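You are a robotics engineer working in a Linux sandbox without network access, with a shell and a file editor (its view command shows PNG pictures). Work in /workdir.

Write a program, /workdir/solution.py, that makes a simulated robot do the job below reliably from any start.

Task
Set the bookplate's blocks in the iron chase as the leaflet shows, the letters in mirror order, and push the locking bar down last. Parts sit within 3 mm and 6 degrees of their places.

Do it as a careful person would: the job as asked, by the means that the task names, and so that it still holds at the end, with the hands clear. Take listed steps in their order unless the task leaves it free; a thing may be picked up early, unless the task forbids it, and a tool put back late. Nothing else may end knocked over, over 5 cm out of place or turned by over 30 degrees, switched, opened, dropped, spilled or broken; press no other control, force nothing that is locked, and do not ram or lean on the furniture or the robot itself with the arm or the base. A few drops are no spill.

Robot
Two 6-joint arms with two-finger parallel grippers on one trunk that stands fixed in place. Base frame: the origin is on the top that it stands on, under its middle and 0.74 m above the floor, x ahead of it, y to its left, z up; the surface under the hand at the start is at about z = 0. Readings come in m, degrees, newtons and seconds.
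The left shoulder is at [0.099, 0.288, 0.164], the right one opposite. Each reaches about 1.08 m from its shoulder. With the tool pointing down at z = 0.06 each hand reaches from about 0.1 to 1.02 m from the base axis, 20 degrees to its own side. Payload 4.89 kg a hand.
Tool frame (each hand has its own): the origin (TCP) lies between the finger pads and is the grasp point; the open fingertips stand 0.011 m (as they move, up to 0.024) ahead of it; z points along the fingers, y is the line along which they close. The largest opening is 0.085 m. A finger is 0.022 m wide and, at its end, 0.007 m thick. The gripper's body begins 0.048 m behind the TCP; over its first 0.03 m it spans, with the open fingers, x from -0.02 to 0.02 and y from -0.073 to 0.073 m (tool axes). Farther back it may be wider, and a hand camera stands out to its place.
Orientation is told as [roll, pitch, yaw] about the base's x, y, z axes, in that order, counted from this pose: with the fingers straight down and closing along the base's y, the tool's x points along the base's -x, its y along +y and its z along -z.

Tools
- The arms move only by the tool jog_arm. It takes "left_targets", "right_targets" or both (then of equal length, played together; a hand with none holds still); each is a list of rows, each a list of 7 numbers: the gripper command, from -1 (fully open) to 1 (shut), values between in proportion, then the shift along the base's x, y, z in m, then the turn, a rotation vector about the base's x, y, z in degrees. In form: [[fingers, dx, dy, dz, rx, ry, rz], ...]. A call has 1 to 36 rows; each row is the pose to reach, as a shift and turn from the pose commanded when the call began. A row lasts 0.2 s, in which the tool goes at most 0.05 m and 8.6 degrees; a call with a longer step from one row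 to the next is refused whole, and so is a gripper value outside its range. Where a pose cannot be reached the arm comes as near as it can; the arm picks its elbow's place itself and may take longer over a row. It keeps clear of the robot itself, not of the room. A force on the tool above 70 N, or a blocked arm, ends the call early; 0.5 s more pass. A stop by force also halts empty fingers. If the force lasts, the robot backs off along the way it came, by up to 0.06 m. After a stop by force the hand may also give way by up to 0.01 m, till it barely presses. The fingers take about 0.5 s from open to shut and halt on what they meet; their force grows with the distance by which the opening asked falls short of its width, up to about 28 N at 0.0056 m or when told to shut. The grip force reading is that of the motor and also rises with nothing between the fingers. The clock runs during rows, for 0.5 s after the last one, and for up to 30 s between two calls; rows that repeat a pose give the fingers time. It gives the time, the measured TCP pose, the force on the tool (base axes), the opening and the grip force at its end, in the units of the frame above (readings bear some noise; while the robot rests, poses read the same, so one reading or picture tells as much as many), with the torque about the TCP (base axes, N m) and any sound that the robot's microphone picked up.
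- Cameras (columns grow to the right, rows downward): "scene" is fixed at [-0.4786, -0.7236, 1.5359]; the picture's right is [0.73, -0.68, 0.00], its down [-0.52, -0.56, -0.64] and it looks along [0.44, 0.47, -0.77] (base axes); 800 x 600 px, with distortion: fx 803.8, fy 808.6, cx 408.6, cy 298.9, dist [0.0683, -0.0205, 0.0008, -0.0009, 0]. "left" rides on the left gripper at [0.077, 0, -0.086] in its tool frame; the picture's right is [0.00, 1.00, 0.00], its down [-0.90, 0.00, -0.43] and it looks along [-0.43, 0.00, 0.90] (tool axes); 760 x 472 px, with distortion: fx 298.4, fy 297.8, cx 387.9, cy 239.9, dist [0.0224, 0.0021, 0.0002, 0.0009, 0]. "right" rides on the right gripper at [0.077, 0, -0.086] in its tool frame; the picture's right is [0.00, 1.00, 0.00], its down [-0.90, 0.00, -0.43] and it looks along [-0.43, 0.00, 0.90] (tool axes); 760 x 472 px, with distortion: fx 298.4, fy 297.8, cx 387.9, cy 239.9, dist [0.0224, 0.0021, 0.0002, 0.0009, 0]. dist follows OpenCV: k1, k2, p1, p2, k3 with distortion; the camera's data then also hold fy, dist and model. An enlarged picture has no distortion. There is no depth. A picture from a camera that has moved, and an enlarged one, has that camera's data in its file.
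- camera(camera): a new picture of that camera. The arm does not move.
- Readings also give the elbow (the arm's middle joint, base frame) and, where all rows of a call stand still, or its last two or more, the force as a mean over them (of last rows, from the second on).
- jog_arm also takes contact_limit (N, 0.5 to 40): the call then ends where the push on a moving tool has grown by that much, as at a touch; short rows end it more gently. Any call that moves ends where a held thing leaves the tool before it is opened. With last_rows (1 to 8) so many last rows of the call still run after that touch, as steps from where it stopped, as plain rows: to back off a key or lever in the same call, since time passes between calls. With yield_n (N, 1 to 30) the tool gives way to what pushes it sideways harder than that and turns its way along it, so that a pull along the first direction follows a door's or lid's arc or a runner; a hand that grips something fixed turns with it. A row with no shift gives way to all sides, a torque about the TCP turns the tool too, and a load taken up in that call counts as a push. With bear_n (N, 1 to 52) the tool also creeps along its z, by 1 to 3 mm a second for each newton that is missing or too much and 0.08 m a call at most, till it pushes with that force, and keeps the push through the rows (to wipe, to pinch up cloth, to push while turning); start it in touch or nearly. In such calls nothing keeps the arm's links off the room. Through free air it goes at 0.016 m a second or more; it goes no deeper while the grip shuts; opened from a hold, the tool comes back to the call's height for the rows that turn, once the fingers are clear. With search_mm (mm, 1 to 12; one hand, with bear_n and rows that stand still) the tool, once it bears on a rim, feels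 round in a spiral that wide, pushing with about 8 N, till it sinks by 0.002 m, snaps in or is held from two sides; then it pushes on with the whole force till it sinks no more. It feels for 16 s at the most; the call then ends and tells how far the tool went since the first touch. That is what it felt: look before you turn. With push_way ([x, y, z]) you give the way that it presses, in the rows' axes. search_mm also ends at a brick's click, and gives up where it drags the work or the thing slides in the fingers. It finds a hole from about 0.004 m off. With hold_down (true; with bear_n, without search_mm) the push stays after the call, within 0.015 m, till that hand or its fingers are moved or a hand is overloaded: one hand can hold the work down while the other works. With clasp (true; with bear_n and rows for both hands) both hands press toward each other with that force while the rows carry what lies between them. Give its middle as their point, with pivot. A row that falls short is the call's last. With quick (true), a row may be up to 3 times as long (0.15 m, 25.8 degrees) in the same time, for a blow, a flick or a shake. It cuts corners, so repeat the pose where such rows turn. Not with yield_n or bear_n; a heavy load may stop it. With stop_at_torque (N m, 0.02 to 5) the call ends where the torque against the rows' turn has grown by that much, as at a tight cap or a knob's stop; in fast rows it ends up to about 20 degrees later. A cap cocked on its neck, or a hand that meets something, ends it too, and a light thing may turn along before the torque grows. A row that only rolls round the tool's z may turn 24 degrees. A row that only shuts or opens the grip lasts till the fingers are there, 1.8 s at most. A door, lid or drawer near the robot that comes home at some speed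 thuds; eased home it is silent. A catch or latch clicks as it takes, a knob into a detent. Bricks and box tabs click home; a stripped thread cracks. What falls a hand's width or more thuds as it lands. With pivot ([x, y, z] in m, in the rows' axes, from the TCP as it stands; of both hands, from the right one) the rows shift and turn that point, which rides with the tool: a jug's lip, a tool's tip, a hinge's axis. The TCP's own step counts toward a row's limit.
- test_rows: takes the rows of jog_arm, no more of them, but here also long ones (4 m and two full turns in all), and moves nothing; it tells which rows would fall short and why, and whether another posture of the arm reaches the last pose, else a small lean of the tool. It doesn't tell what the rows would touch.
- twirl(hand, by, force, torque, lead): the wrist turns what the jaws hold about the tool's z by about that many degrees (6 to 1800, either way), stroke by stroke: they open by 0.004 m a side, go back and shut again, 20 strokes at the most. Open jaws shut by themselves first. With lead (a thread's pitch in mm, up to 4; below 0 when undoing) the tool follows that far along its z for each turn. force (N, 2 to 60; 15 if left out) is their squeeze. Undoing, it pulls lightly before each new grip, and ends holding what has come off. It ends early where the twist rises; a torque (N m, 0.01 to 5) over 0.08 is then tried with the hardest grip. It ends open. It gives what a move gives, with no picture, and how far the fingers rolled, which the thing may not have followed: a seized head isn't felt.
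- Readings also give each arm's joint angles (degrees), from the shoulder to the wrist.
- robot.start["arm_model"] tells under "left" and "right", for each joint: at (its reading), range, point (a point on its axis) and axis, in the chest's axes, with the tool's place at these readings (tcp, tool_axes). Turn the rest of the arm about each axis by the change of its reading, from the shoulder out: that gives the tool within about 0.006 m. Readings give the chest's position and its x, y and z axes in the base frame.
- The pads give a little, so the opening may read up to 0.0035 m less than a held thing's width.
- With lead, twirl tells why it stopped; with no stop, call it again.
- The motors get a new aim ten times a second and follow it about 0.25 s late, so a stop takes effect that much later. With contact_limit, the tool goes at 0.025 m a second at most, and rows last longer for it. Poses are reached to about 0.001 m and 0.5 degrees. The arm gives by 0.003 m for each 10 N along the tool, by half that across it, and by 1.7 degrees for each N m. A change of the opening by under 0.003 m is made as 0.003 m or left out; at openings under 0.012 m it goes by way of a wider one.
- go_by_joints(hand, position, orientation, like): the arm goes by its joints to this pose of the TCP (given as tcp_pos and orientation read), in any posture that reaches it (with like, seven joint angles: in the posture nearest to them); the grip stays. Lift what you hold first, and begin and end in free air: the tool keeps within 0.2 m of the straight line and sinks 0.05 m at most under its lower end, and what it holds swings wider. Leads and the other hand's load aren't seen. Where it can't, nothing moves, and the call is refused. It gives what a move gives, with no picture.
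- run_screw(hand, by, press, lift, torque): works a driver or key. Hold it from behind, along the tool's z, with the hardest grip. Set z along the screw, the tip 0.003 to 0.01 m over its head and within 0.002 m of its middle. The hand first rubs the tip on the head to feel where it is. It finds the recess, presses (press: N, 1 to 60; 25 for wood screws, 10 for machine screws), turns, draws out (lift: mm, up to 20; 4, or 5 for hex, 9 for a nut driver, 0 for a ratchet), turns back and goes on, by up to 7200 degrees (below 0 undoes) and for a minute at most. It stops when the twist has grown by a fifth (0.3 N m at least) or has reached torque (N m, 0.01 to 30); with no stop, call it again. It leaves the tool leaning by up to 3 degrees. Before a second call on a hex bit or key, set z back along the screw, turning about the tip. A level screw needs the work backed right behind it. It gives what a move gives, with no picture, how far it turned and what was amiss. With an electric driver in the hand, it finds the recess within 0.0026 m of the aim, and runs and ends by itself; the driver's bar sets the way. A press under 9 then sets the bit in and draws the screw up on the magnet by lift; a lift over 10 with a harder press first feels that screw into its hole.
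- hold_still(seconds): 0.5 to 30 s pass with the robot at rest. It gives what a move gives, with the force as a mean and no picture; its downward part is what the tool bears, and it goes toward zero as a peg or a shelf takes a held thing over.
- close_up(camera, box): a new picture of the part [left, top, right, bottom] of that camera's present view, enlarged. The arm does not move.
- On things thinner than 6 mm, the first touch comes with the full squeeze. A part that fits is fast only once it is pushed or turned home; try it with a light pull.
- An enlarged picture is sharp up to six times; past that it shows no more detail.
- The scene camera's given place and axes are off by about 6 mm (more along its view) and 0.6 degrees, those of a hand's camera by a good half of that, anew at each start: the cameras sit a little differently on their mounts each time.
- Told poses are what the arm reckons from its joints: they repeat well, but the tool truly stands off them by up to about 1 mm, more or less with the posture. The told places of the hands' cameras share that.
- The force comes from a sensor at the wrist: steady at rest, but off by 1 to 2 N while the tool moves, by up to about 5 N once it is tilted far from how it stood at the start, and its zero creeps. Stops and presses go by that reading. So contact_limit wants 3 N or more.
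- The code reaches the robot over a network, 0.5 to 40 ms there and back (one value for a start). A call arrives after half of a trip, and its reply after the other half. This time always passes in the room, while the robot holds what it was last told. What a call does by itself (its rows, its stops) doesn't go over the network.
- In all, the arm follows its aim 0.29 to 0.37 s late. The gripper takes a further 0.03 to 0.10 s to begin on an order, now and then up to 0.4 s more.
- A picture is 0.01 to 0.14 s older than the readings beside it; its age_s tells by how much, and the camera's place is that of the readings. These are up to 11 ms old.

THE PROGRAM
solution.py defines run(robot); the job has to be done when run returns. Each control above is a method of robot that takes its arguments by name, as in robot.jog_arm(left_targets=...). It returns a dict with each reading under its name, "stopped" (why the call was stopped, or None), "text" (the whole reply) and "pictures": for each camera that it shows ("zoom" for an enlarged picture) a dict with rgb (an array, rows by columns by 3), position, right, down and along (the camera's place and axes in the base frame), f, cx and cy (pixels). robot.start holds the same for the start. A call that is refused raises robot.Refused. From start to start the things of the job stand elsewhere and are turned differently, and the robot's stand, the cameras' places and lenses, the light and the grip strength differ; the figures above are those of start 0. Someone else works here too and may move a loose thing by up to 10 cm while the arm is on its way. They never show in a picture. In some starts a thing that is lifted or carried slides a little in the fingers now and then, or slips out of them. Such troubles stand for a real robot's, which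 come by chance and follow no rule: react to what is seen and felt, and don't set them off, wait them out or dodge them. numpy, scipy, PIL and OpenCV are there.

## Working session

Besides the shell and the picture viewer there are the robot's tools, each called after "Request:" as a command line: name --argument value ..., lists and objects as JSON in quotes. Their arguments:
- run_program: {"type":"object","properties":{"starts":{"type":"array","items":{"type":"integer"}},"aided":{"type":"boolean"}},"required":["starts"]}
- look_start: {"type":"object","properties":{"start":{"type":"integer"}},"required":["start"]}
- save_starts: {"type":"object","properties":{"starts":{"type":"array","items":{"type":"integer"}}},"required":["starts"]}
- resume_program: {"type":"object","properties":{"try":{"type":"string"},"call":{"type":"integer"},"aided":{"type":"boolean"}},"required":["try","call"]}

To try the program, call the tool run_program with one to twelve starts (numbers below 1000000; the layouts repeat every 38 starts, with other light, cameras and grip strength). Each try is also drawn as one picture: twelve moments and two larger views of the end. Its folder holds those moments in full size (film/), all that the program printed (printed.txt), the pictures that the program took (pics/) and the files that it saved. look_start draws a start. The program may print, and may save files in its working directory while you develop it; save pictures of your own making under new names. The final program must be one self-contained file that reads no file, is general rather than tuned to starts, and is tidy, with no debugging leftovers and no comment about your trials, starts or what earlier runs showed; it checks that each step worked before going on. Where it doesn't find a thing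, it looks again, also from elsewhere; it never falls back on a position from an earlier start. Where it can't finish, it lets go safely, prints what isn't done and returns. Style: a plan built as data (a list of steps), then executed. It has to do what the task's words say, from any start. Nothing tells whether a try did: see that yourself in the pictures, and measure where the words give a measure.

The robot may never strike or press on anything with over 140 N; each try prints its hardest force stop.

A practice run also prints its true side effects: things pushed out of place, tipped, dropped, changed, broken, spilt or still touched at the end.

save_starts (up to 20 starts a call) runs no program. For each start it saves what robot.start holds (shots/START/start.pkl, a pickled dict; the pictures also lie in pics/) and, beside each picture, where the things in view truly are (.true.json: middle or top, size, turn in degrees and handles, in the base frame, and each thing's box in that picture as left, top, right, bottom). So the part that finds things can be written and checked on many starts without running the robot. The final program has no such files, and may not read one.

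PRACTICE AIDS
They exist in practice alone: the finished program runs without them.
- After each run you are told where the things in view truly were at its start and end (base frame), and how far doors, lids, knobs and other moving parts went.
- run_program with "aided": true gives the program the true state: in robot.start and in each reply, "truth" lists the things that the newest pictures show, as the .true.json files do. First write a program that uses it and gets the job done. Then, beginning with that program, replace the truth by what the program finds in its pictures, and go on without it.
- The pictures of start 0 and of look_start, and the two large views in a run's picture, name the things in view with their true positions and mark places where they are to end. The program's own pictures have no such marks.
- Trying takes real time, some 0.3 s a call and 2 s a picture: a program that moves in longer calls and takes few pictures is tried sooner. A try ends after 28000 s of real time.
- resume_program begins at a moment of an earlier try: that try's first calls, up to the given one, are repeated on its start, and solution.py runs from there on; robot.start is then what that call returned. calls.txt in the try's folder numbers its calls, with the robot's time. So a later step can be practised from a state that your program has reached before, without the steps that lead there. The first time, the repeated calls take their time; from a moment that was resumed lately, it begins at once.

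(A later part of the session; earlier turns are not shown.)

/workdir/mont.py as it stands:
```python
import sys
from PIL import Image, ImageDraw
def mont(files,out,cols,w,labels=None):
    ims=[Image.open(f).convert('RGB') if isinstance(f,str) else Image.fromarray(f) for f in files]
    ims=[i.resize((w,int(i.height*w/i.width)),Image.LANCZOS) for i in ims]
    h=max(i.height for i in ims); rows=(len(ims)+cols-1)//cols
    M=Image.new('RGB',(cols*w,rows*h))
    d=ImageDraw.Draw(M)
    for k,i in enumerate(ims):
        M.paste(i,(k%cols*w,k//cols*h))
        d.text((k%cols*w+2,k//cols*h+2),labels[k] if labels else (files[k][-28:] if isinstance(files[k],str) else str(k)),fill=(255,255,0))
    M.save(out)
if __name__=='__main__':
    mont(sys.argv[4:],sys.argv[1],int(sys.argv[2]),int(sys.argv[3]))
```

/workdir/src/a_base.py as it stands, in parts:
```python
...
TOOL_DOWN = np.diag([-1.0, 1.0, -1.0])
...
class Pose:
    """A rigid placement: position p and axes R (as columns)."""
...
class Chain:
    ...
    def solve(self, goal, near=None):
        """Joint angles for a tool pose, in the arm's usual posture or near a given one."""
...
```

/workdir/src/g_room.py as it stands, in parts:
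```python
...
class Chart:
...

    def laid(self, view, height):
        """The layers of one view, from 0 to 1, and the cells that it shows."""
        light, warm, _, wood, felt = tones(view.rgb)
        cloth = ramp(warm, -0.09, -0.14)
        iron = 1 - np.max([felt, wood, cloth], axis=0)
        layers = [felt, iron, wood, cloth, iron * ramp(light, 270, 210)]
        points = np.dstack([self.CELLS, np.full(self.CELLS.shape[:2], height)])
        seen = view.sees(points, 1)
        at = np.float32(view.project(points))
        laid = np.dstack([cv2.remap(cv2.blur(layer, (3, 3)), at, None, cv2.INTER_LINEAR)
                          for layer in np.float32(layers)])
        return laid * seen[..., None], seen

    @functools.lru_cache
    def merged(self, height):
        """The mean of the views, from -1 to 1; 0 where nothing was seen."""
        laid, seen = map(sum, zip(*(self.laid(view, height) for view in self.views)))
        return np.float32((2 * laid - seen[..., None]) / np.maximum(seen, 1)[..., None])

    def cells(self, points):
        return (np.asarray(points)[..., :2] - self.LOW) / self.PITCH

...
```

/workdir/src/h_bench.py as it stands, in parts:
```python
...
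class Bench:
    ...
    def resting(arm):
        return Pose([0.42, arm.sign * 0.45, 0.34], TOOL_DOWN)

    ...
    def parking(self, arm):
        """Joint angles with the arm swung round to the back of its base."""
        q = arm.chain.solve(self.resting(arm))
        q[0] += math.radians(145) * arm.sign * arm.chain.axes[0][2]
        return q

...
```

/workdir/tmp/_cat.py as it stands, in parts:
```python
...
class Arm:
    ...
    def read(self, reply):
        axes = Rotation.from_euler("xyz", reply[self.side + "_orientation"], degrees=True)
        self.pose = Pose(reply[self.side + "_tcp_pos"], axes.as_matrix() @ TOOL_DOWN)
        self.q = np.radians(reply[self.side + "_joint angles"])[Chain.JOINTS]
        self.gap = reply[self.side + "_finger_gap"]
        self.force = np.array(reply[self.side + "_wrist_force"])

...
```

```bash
        if not -4 * MM < arm.gap - grip.width < 1.5 * MM:
            raise Trouble(f"the fingers missed the {part.block.name} block")
        self.holding = (arm, part.block, grip.tool.inv())
        arm.move(arm.pose.shifted(Z * 20 * MM), 10 * MM)

    def load(self):
        _, block, held = self.holding
        return block_balls(block, held)

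    def let_go(self, arm, by):
        arm.open_to(arm.gap + by)
        self.holding = None
        arm.move(arm.pose.shifted(Z * self.HOVER), 15 * MM)

    def clearings(self, near, but=None):
        """Free places on the table and on the boards, as (x, y, height), the best first."""
        spots = np.stack(np.meshgrid(np.arange(0.14, 0.47, 0.02), np.arange(-0.5, 0.51, 0.02), [0.0]),
                         -1).reshape(-1, 3)
        edge = np.full(len(spots), 1.0)
        for board in self.boards:
            spots[board.covers(spots), 2] = BOARD_HEIGHT
            beyond = np.abs(board.pose.inv()(spots))[:, :2] - board.half[:2]
            edge = np.minimum(edge, np.abs(beyond.max(axis=1)))
        things = [solid for solid in self.solids(but) if all(solid is not board for board in self.boards)]
        space = np.min([solid.distance(spots + Z * 5 * MM) for solid in things], axis=0)
        reach = np.min([np.linalg.norm(spots - arm.chain.base, axis=1) for arm in self.arms], axis=0)
        good = (edge > 25 * MM) & (space > 42 * MM) & (reach > 0.29) & (self.leaflet.distance(spots) > 0.09)
        cost = np.linalg.norm(spots - near, axis=1) - 4 * np.minimum(space, 0.07) - 3 * np.minimum(edge, 0.04)
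        return spots[good][np.argsort(cost[good])]

    def put_downs(self, arm, part, grip, up, tilt, start):
        """Tool poses that lay a held block on a free place, with its direction `up` on top."""
        block, solids = part.block, self.solids(but=part)
        axes = turning(up, Z) @ tilt
        now = heading((start.R @ (axes @ grip.tool.R).T)[:, 0])
        halo = block_balls(block, Pose())[:, :3]
        halo += np.sign(halo) * (1 - np.abs(up)) * 14 * MM
        hand = np.r_[gripper_balls(grip.width + 16 * MM), gripper_balls(grip.width), CAMERA_BALLS]
        for spot in self.clearings(start.p * [1, 1, 0], but=part)[:80:2]:
            for spin in (0, 45, -45, 90, -90, 135, -135, 180):
                R = turn(Z, now + spin) @ axes
                pose = Pose(spot - Z * (block.corners @ R[2]).min(), R)
                around = pose(halo) * [1, 1, 0] + Z * (spot[2] + 3 * MM)
                on_board = [any(board.covers(point) for board in self.boards) for point in around[[0, -1]]]
                tool = pose @ grip.tool
                if (self.room(np.c_[around, np.zeros(len(around))], solids) < 2.5 * MM
                        or spot[2] > 0 and not any(board.covers(pose(halo * 0.8)).all() for board in self.boards)
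                        or self.room(carried(tool, hand), solids) < 2 * MM):
                    continue
                q = arm.chain.solve(tool)
                if (q is not None and np.linalg.norm((tool([0, 0, -0.24]) - arm.chain.base)[:2]) > 0.27
                        and self.free(arm, [tool], [q], grip.width, solids, 2 * MM)):
                    yield tool, pose

    def put_down(self, arm, part, grip, up, tilt):
        """Lays the held block on a free place."""
        for tool, pose in itertools.islice(self.put_downs(arm, part, grip, up, tilt, arm.pose), 12):
            legs = self.way_to(arm, tool.shifted(Z * 15 * MM), self.load(), beyond=[tool])
            if legs:
                self.follow(arm, legs)
                touched = arm.feel(tool.shifted(-Z * 6 * MM), 1 * MM)
                debug('put down', part.block.name, pose.p / MM, touched, (arm.pose.p - tool.p) / MM)
                self.let_go(arm, 16 * MM)
                self.loose.append(Part(part.block, Pose(pose.p, pose.R @ tilt.T)))
                return
        raise Trouble("there is no free place to lay a block on")

    def restage(self, part):
        """Moves a part to where it is easily reached, and stands it up."""
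        ways = moving_grips(part)
        for arm in self.arms_for(part.pose.p):
            asked = 0
            for grip, up, tilt in ways:
                tool = part.pose @ grip.tool
                opening = self.approach(arm, part, tool, grip.width)
                if opening and next(self.put_downs(arm, part, grip, up, tilt, tool), None):
                    legs = self.way_down(arm, tool, opening)
                    if legs:
                        debug('restage', part.block.name, arm.side, 'lean %.0f' % angle_between(tool.R[:, 2], -Z), up, 'left %.0f' % angle_between(tilt @ up, up))
                        self.pick(arm, part, grip, legs, part.pose)
                        self.put_down(arm, part, grip, up, tilt)
                        return
                    asked += 1
                    if asked > 12:
                        break
        raise Trouble(f"the {part.block.name} block can't be gripped where it lies")

    # -- setting a block in the chase -----------------------------------------------------------

    def fetch(self, part, step):
        """Picks a part up in the way that its setting needs. Returns whether that was possible."""
        block = part.block
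        if not part.upright or not part.flat and block.colour == BROWN:
            return False
        poses = [part.pose @ Pose(R=turn(Z, half)) for half in ((0, 180) if block.two_way else (0,))]
        for arm in self.arms_for(part.pose.p):
            ways = []
            for grip in setting_grips(block):
                there = self.chase @ step.place @ grip.tool
                q = arm.chain.solve(there)
                if q is None or abs(q[5]) > math.radians(168) or not self.free(
                        arm, [there.shifted(Z * 20 * MM)], [q], grip.width + 8 * MM, [self.leaflet], 4 * MM):
                    continue
                for pose in poses:
                    opening = self.approach(arm, part, pose @ grip.tool, grip.width)
                    if opening:
                        roll = abs(q[5] - arm.chain.solve(pose @ grip.tool)[5])
                        ways.append((roll - opening / MM / 5, grip, pose, opening))
            for _, grip, pose, opening in sorted(ways, key=lambda way: way[0]):
                legs = self.way_down(arm, pose @ grip.tool, opening)
                if legs:
                    self.pick(arm, part, grip, legs, pose)
                    return True
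        return False

    def check_hold(self):
        """Measures how the block sits in the fingers. Returns the picture's view."""
        arm, block, held = self.holding
        view = self.snap(arm, (arm.pose @ held).p, 2.4 * block.radius)
        closing = np.abs(held.R[1]) > 0.7
        leeway = np.r_[np.where(closing, 0.5 * MM, 4 * MM), np.where(closing, 10, 3 if block.name == "bar" else 0.7)]
        pose, fit = fit_pose(block, arm.pose @ held, [view], np.array([3, 2, 1.5, 1, 0.6, 0.4]) * MM, leeway)
        off = (arm.pose @ held).inv() @ pose
        debug('in hand', block.name, off.p / MM, np.degrees(rotvec(off.R)), 'fit %.2f' % fit, 'gap %.1f' % (arm.gap / MM))
        keep('hand_' + block.name, view, block, pose)
        if fit > 0.3:
            self.holding = (arm, block, arm.pose.inv() @ pose)

    def tool_for(self, step, u=0.0, v=0.0, up=0.0, dip=0.0):
        """The tool pose with the held block off its place by so many mm, its right end dipped."""
        off = Pose(np.array([u, v, up]) * MM, turn(Y, dip))
        return self.chase @ step.place @ off @ self.holding[2].inv()

    def offset(self, step):
        arm, _, held = self.holding
        return (self.chase @ step.place).inv()((arm.pose @ held).p) / MM

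    def bump(self, step, way, distance, back=0.15):
        """Moves the held block along the chase's axes until it touches. Returns whether it did."""
        arm, way = self.holding[0], self.chase.R @ way
        touched = arm.feel(arm.pose.shifted(way * distance * MM))
        debug('  bump', self.chase.R.T @ way, touched, self.offset(step), arm.force)
        if touched and back:
            arm.move(arm.pose.shifted(-way * back * MM))
        return touched

    def lower(self, step, up, pace=2 * MM):
        arm = self.holding[0]
        if arm.feel(arm.pose.shifted(Z * (up - self.offset(step)[2]) * MM), pace):
            debug('  blocked', self.offset(step), arm.force)
            raise Trouble(f"something is in the way of the {step.block.name} block")

    def set_down(self, step):
        self.bump(step, -Z, 5, back=0)
        self.let_go(self.holding[0], 8 * MM)

    def slide_in(self, step):
        arm = self.holding[0]
        arm.move(self.tool_for(step, -2.5, -2.5, 27))
        if step.way == "close":
            self.lower(step, 14)
            self.bump(step, X, 6, back=0.3)
            self.lower(step, 1.5, 1 * MM)
        else:
            self.lower(step, 2)
            self.bump(step, X, 6)
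        self.bump(step, Y, 6)
        self.set_down(step)

    def dip_in(self, step, v):
        """Brings a full-length part in: right end first and up to the wall, then level."""
        arm, dip = self.holding[0], 4.0
        arm.move(self.tool_for(step, -2.5, v, 19, dip))
        self.lower(step, 12, 1 * MM)
        self.bump(step, X, 6, back=0.4)
        u, v, up = self.offset(step)
        path = [self.tool_for(step, u + 0.2 * (dip - d) / dip, v, up - 1.37 * (dip - d), d) for d in np.linspace(dip, 0, 9)]
        blocked = arm.play(path, contact_limit=4)
        debug('  levelled', blocked, self.offset(step), arm.force)

    def lay_strip(self, step):
        arm = self.holding[0]
        arm.move(self.tool_for(step, -2.5, -15, 27))
        self.dip_in(step, -15)
        self.lower(step, 2, 1 * MM)
        self.set_down(step)
        arm.fingers = -0.8
        face = step.place.p - Y * (step.block.half[1] + PAD_HALF_WIDTH)
        for closing in (X, -X):
            tool = self.chase @ Grip.at(face - Z * 3.5 * MM, closing, -Z, 76.5 * MM).tool
            back = tool.shifted(-self.chase.R[:, 1] * 22 * MM)
            legs = self.way_to(arm, back.shifted(Z * 30 * MM), beyond=[back, tool])
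            if legs:
                self.follow(arm, legs)
                if arm.feel(back, 2 * MM):
                    raise Trouble("the fingers can't get behind the strip")
                arm.feel(tool.shifted(-self.chase.R[:, 1] * 3 * MM), 1.5 * MM)
                touched = arm.feel(tool.shifted(self.chase.R[:, 1] * 4 * MM))
                debug('  pushed', touched, (self.chase.R.T @ (arm.pose.p - tool.p)) / MM, arm.force)
                arm.move(arm.pose.shifted(-self.chase.R[:, 1] * 3 * MM))
                arm.move(arm.pose.shifted(Z * self.HOVER))
                return

    def lock(self, step):
        arm = self.holding[0]
        arm.move(self.tool_for(step, 0, -3, 27))
        self.lower(step, 13.5)
        self.bump(step, Y, 7, back=0.4)
        self.dip_in(step, self.offset(step)[1])
        self.bump(step, -Z, 12, back=0)
        self.let_go(arm, 16 * MM)
        arm.open_to(0)
        for limit in (4, 10, 20, 40):
            touched = arm.feel(arm.pose.shifted(-Z * (30 if limit == 4 else 14) * MM), 0.85 * MM, limit)
            debug('  press', limit, touched, 'tip z %.1f' % ((arm.pose.p[2] - tip_lead(0)) / MM), arm.force)
        arm.move(arm.pose.shifted(Z * self.HOVER))

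    def insert(self, step):
        arm = self.holding[0]
        self.go(arm, self.tool_for(step, -2.5, -2.5, 34), self.load())
        self.measure_chase([self.snap(arm, self.chase.p, 0.5)])
        self.check_hold()
        {"slide": self.slide_in, "close": self.slide_in, "strip": self.lay_strip, "lock": self.lock}[step.way](step)
        self.placed.append(Part(step.block, self.chase @ step.place))
        return arm

    def proofread(self, arm):
        """Looks at what is set."""
        arm.fingers = -1.0
        views = self.view_pair(arm, self.chase.p + Z * 0.02, 0.22, self.chase.yaw + 90, 14)
        self.measure_chase(views)
        for step, part in zip(PLAN, self.placed):
            seen = fitted(part.block, self.chase @ step.place, views)
            off = (self.chase @ step.place).inv() @ seen.pose
            if part is self.placed[-1] or len(self.placed) == 14:
                debug('  proof', part.block.name, off.p / MM, np.degrees(rotvec(off.R)), 'fit %.2f like %.2f' % (seen.fit, seen.likeness))
        keep('proof', views[0])

    def recover(self):
        """After a mishap: lays down what is held, and raises the hand."""
        for arm in self.arms:
            if arm in self.parked:
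                continue
            if self.holding and self.holding[0] is arm and arm.gap > 5 * MM:
                _, block, held = self.holding
                arm.move(arm.pose.shifted(Z * 30 * MM), 10 * MM)
                pose = arm.pose @ held
                k = np.abs(pose.R[2]).argmax()
                self.put_down(arm, Part(block, pose), Grip(held.inv(), arm.gap), np.eye(3)[k] * np.sign(pose.R[2, k]), np.eye(3))
            else:
                if arm.fingers > 0.99:
                    arm.open_to(arm.gap + 8 * MM)
                arm.move(arm.pose.shifted(Z * max(0.0, 0.09 - arm.pose.p[2])), 15 * MM)
        self.holding = None

    def carry_out(self, step):
        for _ in range(10):
            try:
                part = self.find(step.block)
                if part.block is step.block and self.fetch(part, step):
                    self.proofread(self.insert(step))
                    return
                self.restage(part)
            except Trouble as trouble:
                print(f"Trying again: {trouble}")
                self.recover()
        raise Trouble(f"the {step.block.name} block could not be set")


def run(robot):
    compositor = Compositor(robot)
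    try:
        compositor.prepare()
        for step in PLAN:
            compositor.carry_out(step)
    except Trouble as trouble:
        print(f"Not done: {trouble}")
    for arm in compositor.arms:
        compositor.park(arm)
E
cat > src/x_debug.py <<'E'


import time as _time
np.set_printoptions(precision=1, suppress=True, linewidth=170)
_CLOCK = {"t": 0.0, "n": 0, "k": 0}
def debug(*a):
    print('%4d %4.0f' % (_CLOCK["n"], _CLOCK["t"]), *a)
def keep(tag, view, shape=None, pose=None):
    im = view.rgb.astype('uint8').copy()
    m = shape and match_edges(view, shape, pose, 0.0005)
    if m:
        for p, w in zip(view.project(pose(m.points)), m.weights):
            cv2.circle(im, tuple(np.int32(p * 16)), 24, (0, 255, 255) if w > .2 else (255, 0, 0), -1, cv2.LINE_AA, 4)
    cv2.imwrite('k%03d_%s.jpg' % (_CLOCK["n"], tag), im[:, :, ::-1])
class _Spy:
    def __init__(s, r): s.r = r; s.start = r.start; s.Refused = r.Refused
    def __getattr__(s, n):
        def call(**k):
            rep = getattr(s.r, n)(**k); _CLOCK["n"] += 1; _CLOCK["t"] = rep.get("time", _CLOCK["t"])
            if n == 'test_rows' and 'fall short' in rep['text']: debug('   test:', rep['text'][:150].replace('\n', ' '))
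            if n == 'jog_arm' and (rep['stopped'] and 'contact_limit' not in k or 'sound' in rep['text'] or 'hear' in rep['text'] or rep['stopped'] and 'touch' not in rep['stopped'] and 'contact' not in rep['stopped']):
                debug('   reply:', rep['stopped'], '|', rep['text'][:200].replace('\n', ' '), '|', rep['text'][-150:].replace('\n', ' '))
            return rep
        return call
_run = run
def run(robot):
    import traceback
    t0 = _time.time()
    try: _run(_Spy(robot))
    except Exception: traceback.print_exc(file=__import__('sys').stdout)
    debug('END cpu %.0f wall %.0f' % (_time.process_time(), _time.time() - t0))
    print(' ' * 1500)
E
python3 - <<'E'
p='/workdir/src/a_base.py'; s=open(p).read()
s=s.replace('import functools\n','import functools\nimport itertools\n').replace('import re\n','').replace('import dataclass, field','import dataclass').replace('from scipy.spatial.transform','from scipy.spatial.distance import cdist\nfrom scipy.spatial.transform')
open(p,'w').write(s)
p='/workdir/src/f_find.py'; s=open(p).read()
s=s.replace('''    def scores(self, block, poses, shifts):''','''    def likeness(self, block, pose):
        return self.score(block, pose) / self.area / max(1, np.count_nonzero(self.painted(block, pose)))

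    def scores(self, block, poses, shifts):''')
s=s.replace('''    score = sum(patch.score(block, pose) for patch in patches)
    area = sum(np.count_nonzero(patch.painted(block, pose)) * patch.area for patch in patches)
''','''    score = np.mean([patch.score(block, pose) for patch in patches])
    likeness = np.mean([patch.likeness(block, pose) for patch in patches])
''').replace("score / len(views) * (1 + 0.25 * fit) * (1 - 20 * sunk), fit, score / area)","score * (1 + 0.25 * fit) * (1 - 20 * sunk), fit, likeness)")
open(p,'w').write(s)
E
cat > build.sh <<'E'
#!/bin/bash
cd /workdir/src; cat a_base.py b_arm.py d_fit.py e_shapes.py f_find.py g_room.py h_bench.py i_job.py x_debug.py $@ > ../solution.py; cd ..; python3 -c "import solution"
E
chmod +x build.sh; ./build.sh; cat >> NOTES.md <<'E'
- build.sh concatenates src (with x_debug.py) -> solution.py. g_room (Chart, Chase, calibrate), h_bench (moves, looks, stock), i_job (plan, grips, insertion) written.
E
```

```text
14 [('fern', 8), ('flower', 7)] 2.1s
15 [('bar', 7)] 1.9s
14 [('I', 10), ('flower', 7), ('bar', 10)] 1.6s
14 [('X', 7), ('L', 8), ('bar', 17)] 1.7s
14 [('E', 27), ('I', 7), ('S', 24)] 1.8s
14 [('X', 8), ('L', 12)] 1.7s
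14 [('B', 8), ('flower', 8), ('bar', 7)] 1.7s
13 [('fern', 8), ('flower', 39), ('flower', 41)] 1.7s
```

```bash
cd /workdir && sed -i 's/^    def laid(self, view, height):/    @functools.lru_cache(maxsize=8)\n    def laid(self, view, height):/; s/^    @functools.lru_cache$/    @functools.lru_cache(maxsize=4)/' src/g_room.py && ./build.sh
```

```text
(no output)
```

Request:
run_program --starts '[10]'

```text
start 10: the program ran to its end; ended at 19 s after 8 calls; force stops 0; side effects: none; picture: runs/012_start10/film.png
truly, at the start (base frame, m): iron chase middle [0.266, 0.038, 0.009], turned -87.0 degrees; letter e block middle [0.433, 0.238, 0.02], turned 47.0 degrees; letter x block middle [0.432, 0.368, 0.02], turned 126.0 degrees; blank space block middle [0.165, 0.256, 0.01], turned -131.0 degrees; letter i block middle [0.456, 0.316, 0.016], turned -89.0 degrees; letter b block middle [0.383, 0.182, 0.02], turned -53.0 degrees; letter r block middle [0.312, 0.231, 0.02], turned -155.0 degrees; letter i block middle [0.152, 0.372, 0.012], turned 118.0 degrees; letter s block middle [0.298, 0.172, 0.017], turned 159.0 degrees; fern block middle [0.347, -0.25, 0.02], turned 57.0 degrees; flower block middle [0.364, -0.132, 0.02], turned 178.0 degrees; flower block middle [0.453, -0.168, 0.02], turned 155.0 degrees; spacing strip middle [0.28, -0.2, 0.015], turned -92.0 degrees; locking bar middle [0.178, -0.28, 0.026], turned 41.0 degrees; bookplate leaflet middle [0.606, 0.04, 0.133], turned -91.0 degrees; type board middle [0.325, 0.28, 0.004], turned -90.0 degrees
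truly, at the end (base frame, m): iron chase middle [0.266, 0.038, 0.009], turned -87.0 degrees; letter e block middle [0.433, 0.238, 0.02], turned 47.0 degrees; letter x block middle [0.432, 0.368, 0.02], turned 126.0 degrees; blank space block middle [0.165, 0.256, 0.01], turned -131.0 degrees; letter i block middle [0.456, 0.316, 0.016], turned -89.0 degrees; letter b block middle [0.383, 0.182, 0.02], turned -53.0 degrees; letter r block middle [0.312, 0.231, 0.02], turned -155.0 degrees; letter s block middle [0.298, 0.172, 0.017], turned 159.0 degrees; flower block middle [0.364, -0.132, 0.02], turned 178.0 degrees; spacing strip middle [0.28, -0.2, 0.015], turned -92.0 degrees; locking bar middle [0.178, -0.28, 0.026], turned 41.0 degrees
Not done: the arm fell short
Traceback (most recent call last):
  File "solution.py", line 1893, in run
    try: _run(_Spy(robot))
         ~~~~^^^^^^^^^^^^^
  File "solution.py", line 1864, in run
    compositor.park(arm)
    ~~~~~~~~~~~~~~~^^^^^
  File "solution.py", line 1230, in park
    self.swing(arm, self.parking(arm))
    ~~~~~~~~~~^^^^^^^^^^^^^^^^^^^^^^^^
  File "solution.py", line 1225, in swing
    self.follow(arm, [arm.sweep(arm.pose, arm.q, arm.chain.forward(q)[0], q)[0]])
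    ~~~~~~~~~~~^^^^^^^^^^^^^^^^^^^^^^^^^^^^^^^^^^^^^^^^^^^^^^^^^^^^^^^^^^^^^^^^^^
  File "solution.py", line 1208, in follow
    raise Trouble(stopped)
<run_path>.Trouble: the arm fell short
   8   19 END cpu 0 wall 15
```

```bash
cd /workdir && wc -l src/*.py; cat runs/012_start10/calls.txt; python3 mont.py tmp/m.png 4 380 $(ls runs/012_start10/film/*.png | sed -n '3p;6p;9p;12p'); ls runs/012_start10/film
```

```text
  163 src/a_base.py
  200 src/b_arm.py
  133 src/d_fit.py
  187 src/e_shapes.py
  202 src/f_find.py
  212 src/g_room.py
  314 src/h_bench.py
  453 src/i_job.py
   56 src/x_collect.py
   32 src/x_debug.py
   21 src/x_util.py
 1973 total
1 1.4 s jog_arm
2 2.5 s jog_arm
3 2.5 s test_rows
4 5.7 s jog_arm
5 11.9 s jog_arm
6 12.0 s test_rows
7 13.6 s jog_arm
8 19.1 s jog_arm
00_0s.png
01_0s.png
02_6s.png
03_6s.png
04_6s.png
05_12s.png
06_12s.png
07_19s.png
08_19s.png
09_19s.png
10_19s.png
11_19s.png
```

View /workdir/tmp/m.png

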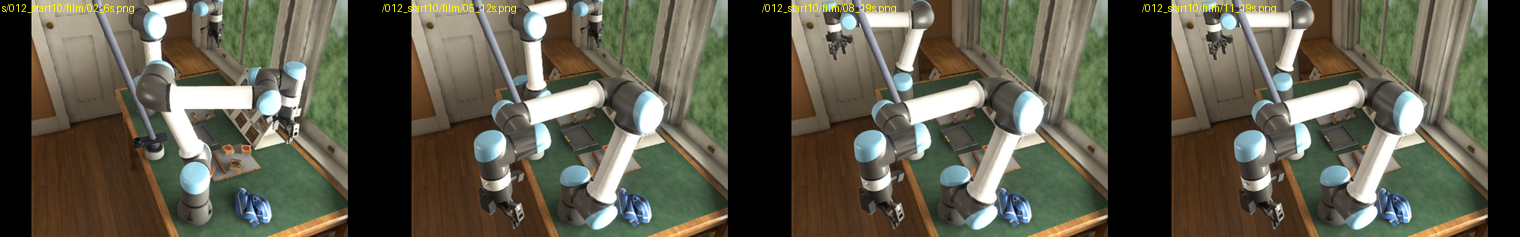

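```bash
cd /workdir && python3 - <<'E'
p='/workdir/src/h_bench.py'; s=open(p).read()
s=s.replace('''        q = arm.chain.solve(self.resting(arm))
        q[0] += math.radians(145) * arm.sign * arm.chain.axes[0][2]
''','''        q = arm.chain.solve(Pose(arm.chain.base + [0.52, 0, 0.34], TOOL_DOWN))
        q[0] = math.radians(155) * arm.sign * arm.chain.axes[0][2]
''')
open(p,'w').write(s)
E
./build.sh
```

```text
(no output)
```

Request:
run_program --starts '[10]'

```text
start 10: the program ran to its end; ended at 131 s after 87 calls; force stops 0; side effects: none; picture: runs/013_start10/film.png
truly, at the start (base frame, m): iron chase middle [0.266, 0.038, 0.009], turned -87.0 degrees; letter e block middle [0.433, 0.238, 0.02], turned 47.0 degrees; letter x block middle [0.432, 0.368, 0.02], turned 126.0 degrees; blank space block middle [0.165, 0.256, 0.01], turned -131.0 degrees; letter i block middle [0.456, 0.316, 0.016], turned -89.0 degrees; letter b block middle [0.383, 0.182, 0.02], turned -53.0 degrees; letter r block middle [0.312, 0.231, 0.02], turned -155.0 degrees; letter i block middle [0.152, 0.372, 0.012], turned 118.0 degrees; letter s block middle [0.298, 0.172, 0.017], turned 159.0 degrees; fern block middle [0.347, -0.25, 0.02], turned 57.0 degrees; flower block middle [0.364, -0.132, 0.02], turned 178.0 degrees; flower block middle [0.453, -0.168, 0.02], turned 155.0 degrees; spacing strip middle [0.28, -0.2, 0.015], turned -92.0 degrees; locking bar middle [0.178, -0.28, 0.026], turned 41.0 degrees; bookplate leaflet middle [0.606, 0.04, 0.133], turned -91.0 degrees; type board middle [0.325, 0.28, 0.004], turned -90.0 degrees
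truly, at the end (base frame, m): iron chase middle [0.266, 0.038, 0.009], turned -87.0 degrees; letter e block middle [0.433, 0.238, 0.02], turned 47.0 degrees; letter x block middle [0.432, 0.368, 0.02], turned 126.0 degrees; letter i block middle [0.456, 0.316, 0.016], turned -89.0 degrees; letter r block middle [0.312, 0.231, 0.02], turned -155.0 degrees; letter i block middle [0.152, 0.372, 0.012], turned 118.0 degrees; letter s block middle [0.298, 0.172, 0.017], turned 159.0 degrees; fern block middle [0.347, -0.25, 0.02], turned 57.0 degrees; flower block middle [0.453, -0.168, 0.02], turned 155.0 degrees; locking bar middle [0.178, -0.28, 0.026], turned 41.0 degrees; type board middle [0.325, 0.28, 0.004], turned -90.0 degrees
olution.py", line 493, in fit_pose
    pose = pose.nudged(solve_step(misses, weights, 6, prior, tolerance))
                       ~~~~~~~~~~^^^^^^^^^^^^^^^^^^^^^^^^^^^^^^^^^^^^^^
  File "solution.py", line 462, in solve_step
    step = -np.linalg.solve(slope.T @ (slope * trust[:, None]) + pull.T @ pull,
            ~~~~~~~~~~~~~~~^^^^^^^^^^^^^^^^^^^^^^^^^^^^^^^^^^^^^^^^^^^^^^^^^^^^
                            slope.T @ (base * trust) + pull.T @ held)
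                            ^^^^^^^^^^^^^^^^^^^^^^^^^^^^^^^^^^^^^^^^^
    r = gufunc(a, b, signature=signature)
    raise LinAlgError("Singular matrix")
numpy.linalg.LinAlgError: Singular matrix
  87  131 END cpu 21 wall 131
```

```bash
cd /workdir && cat runs/013_start10/printed.txt | cut -c1-220 | head -60
```

```text
  57   95 seen X [431.6 368.   19. ] yaw 125.8 tilt 0.0 flat 1 like 0.84 fit 0.44 score 1014 [('X', 0, 960)] 2
  63  102 seen E [432.8 238.   18.5] yaw 47.4 tilt 0.0 flat 1 like 0.85 fit 0.60 score 884 [('B', 0, 665)] 2
  69  109 seen B [382.7 181.9  18.6] yaw -53.3 tilt 0.2 flat 1 like 0.90 fit 0.61 score 931 [('R', 0, 688)] 2
  75  116 seen S [297.6 172.5  16.1] yaw 158.8 tilt 21.5 flat 0 like 0.82 fit 0.48 score 684 [('S', 22, 586)] 2
  81  122 seen R [311.7 231.1  18.4] yaw -154.8 tilt 0.0 flat 1 like 0.86 fit 0.67 score 1021 [('B', 0, 802)] 2
Traceback (most recent call last):
  File "solution.py", line 1893, in run
    try: _run(_Spy(robot))
         ~~~~^^^^^^^^^^^^^
  File "solution.py", line 1858, in run
    compositor.prepare()
    ~~~~~~~~~~~~~~~~~~^^
  File "solution.py", line 1536, in prepare
    self.take_stock(views)
    ~~~~~~~~~~~~~~~^^^^^^^
  File "solution.py", line 1411, in take_stock
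    self.inspect(spot, radius, self.lacking())
    ~~~~~~~~~~~~^^^^^^^^^^^^^^^^^^^^^^^^^^^^^^
  File "solution.py", line 1371, in inspect
    best, *others = recognise(views, spot, blocks, play, known, grounds)
                    ~~~~~~~~~^^^^^^^^^^^^^^^^^^^^^^^^^^^^^^^^^^^^^^^^^^^
  File "solution.py", line 885, in recognise
    return sorted((sharpen(part, views, known, grounds) for part, in climbed), key=lambda part: -part.score)
  File "solution.py", line 885, in <genexpr>
    return sorted((sharpen(part, views, known, grounds) for part, in climbed), key=lambda part: -part.score)
                   ~~~~~~~^^^^^^^^^^^^^^^^^^^^^^^^^^^^^
  File "solution.py", line 861, in sharpen
    free = fitted(part.block, part.pose, views, known)
  File "solution.py", line 842, in fitted
    pose, fit = fit_pose(block, pose, views, np.array([1.5, 1, 0.7, 0.5, 0.4]) * MM, leeway)
                ~~~~~~~~^^^^^^^^^^^^^^^^^^^^^^^^^^^^^^^^^^^^^^^^^^^^^^^^^^^^^^^^^^^^^^^^^^^^
  File "solution.py", line 493, in fit_pose
    pose = pose.nudged(solve_step(misses, weights, 6, prior, tolerance))
                       ~~~~~~~~~~^^^^^^^^^^^^^^^^^^^^^^^^^^^^^^^^^^^^^^
  File "solution.py", line 462, in solve_step
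    step = -np.linalg.solve(slope.T @ (slope * trust[:, None]) + pull.T @ pull,
            ~~~~~~~~~~~~~~~^^^^^^^^^^^^^^^^^^^^^^^^^^^^^^^^^^^^^^^^^^^^^^^^^^^^
numpy.linalg.LinAlgError: Singular matrix
  87  131 END cpu 21 wall 131
                                                                                                                                                                                                                            
```

```bash
cd /workdir && ls && wc -l src/*.py
```

```text
build.sh
dev.py
fmtp.py
kin0.py
lib0.py
mont.py
pics
runs
shots
solution.py
src
start0
survey.py
survey2.py
t_chart.py
t_chase.py
t_col.py
t_fit.py
t_glyph.py
t_outl.py
t_rec.py
t_show.py
tmp
truthdb.py
  163 src/a_base.py
  200 src/b_arm.py
  133 src/d_fit.py
  187 src/e_shapes.py
  202 src/f_find.py
  212 src/g_room.py
  314 src/h_bench.py
  453 src/i_job.py
   56 src/x_collect.py
   32 src/x_debug.py
   21 src/x_util.py
 1973 total
```

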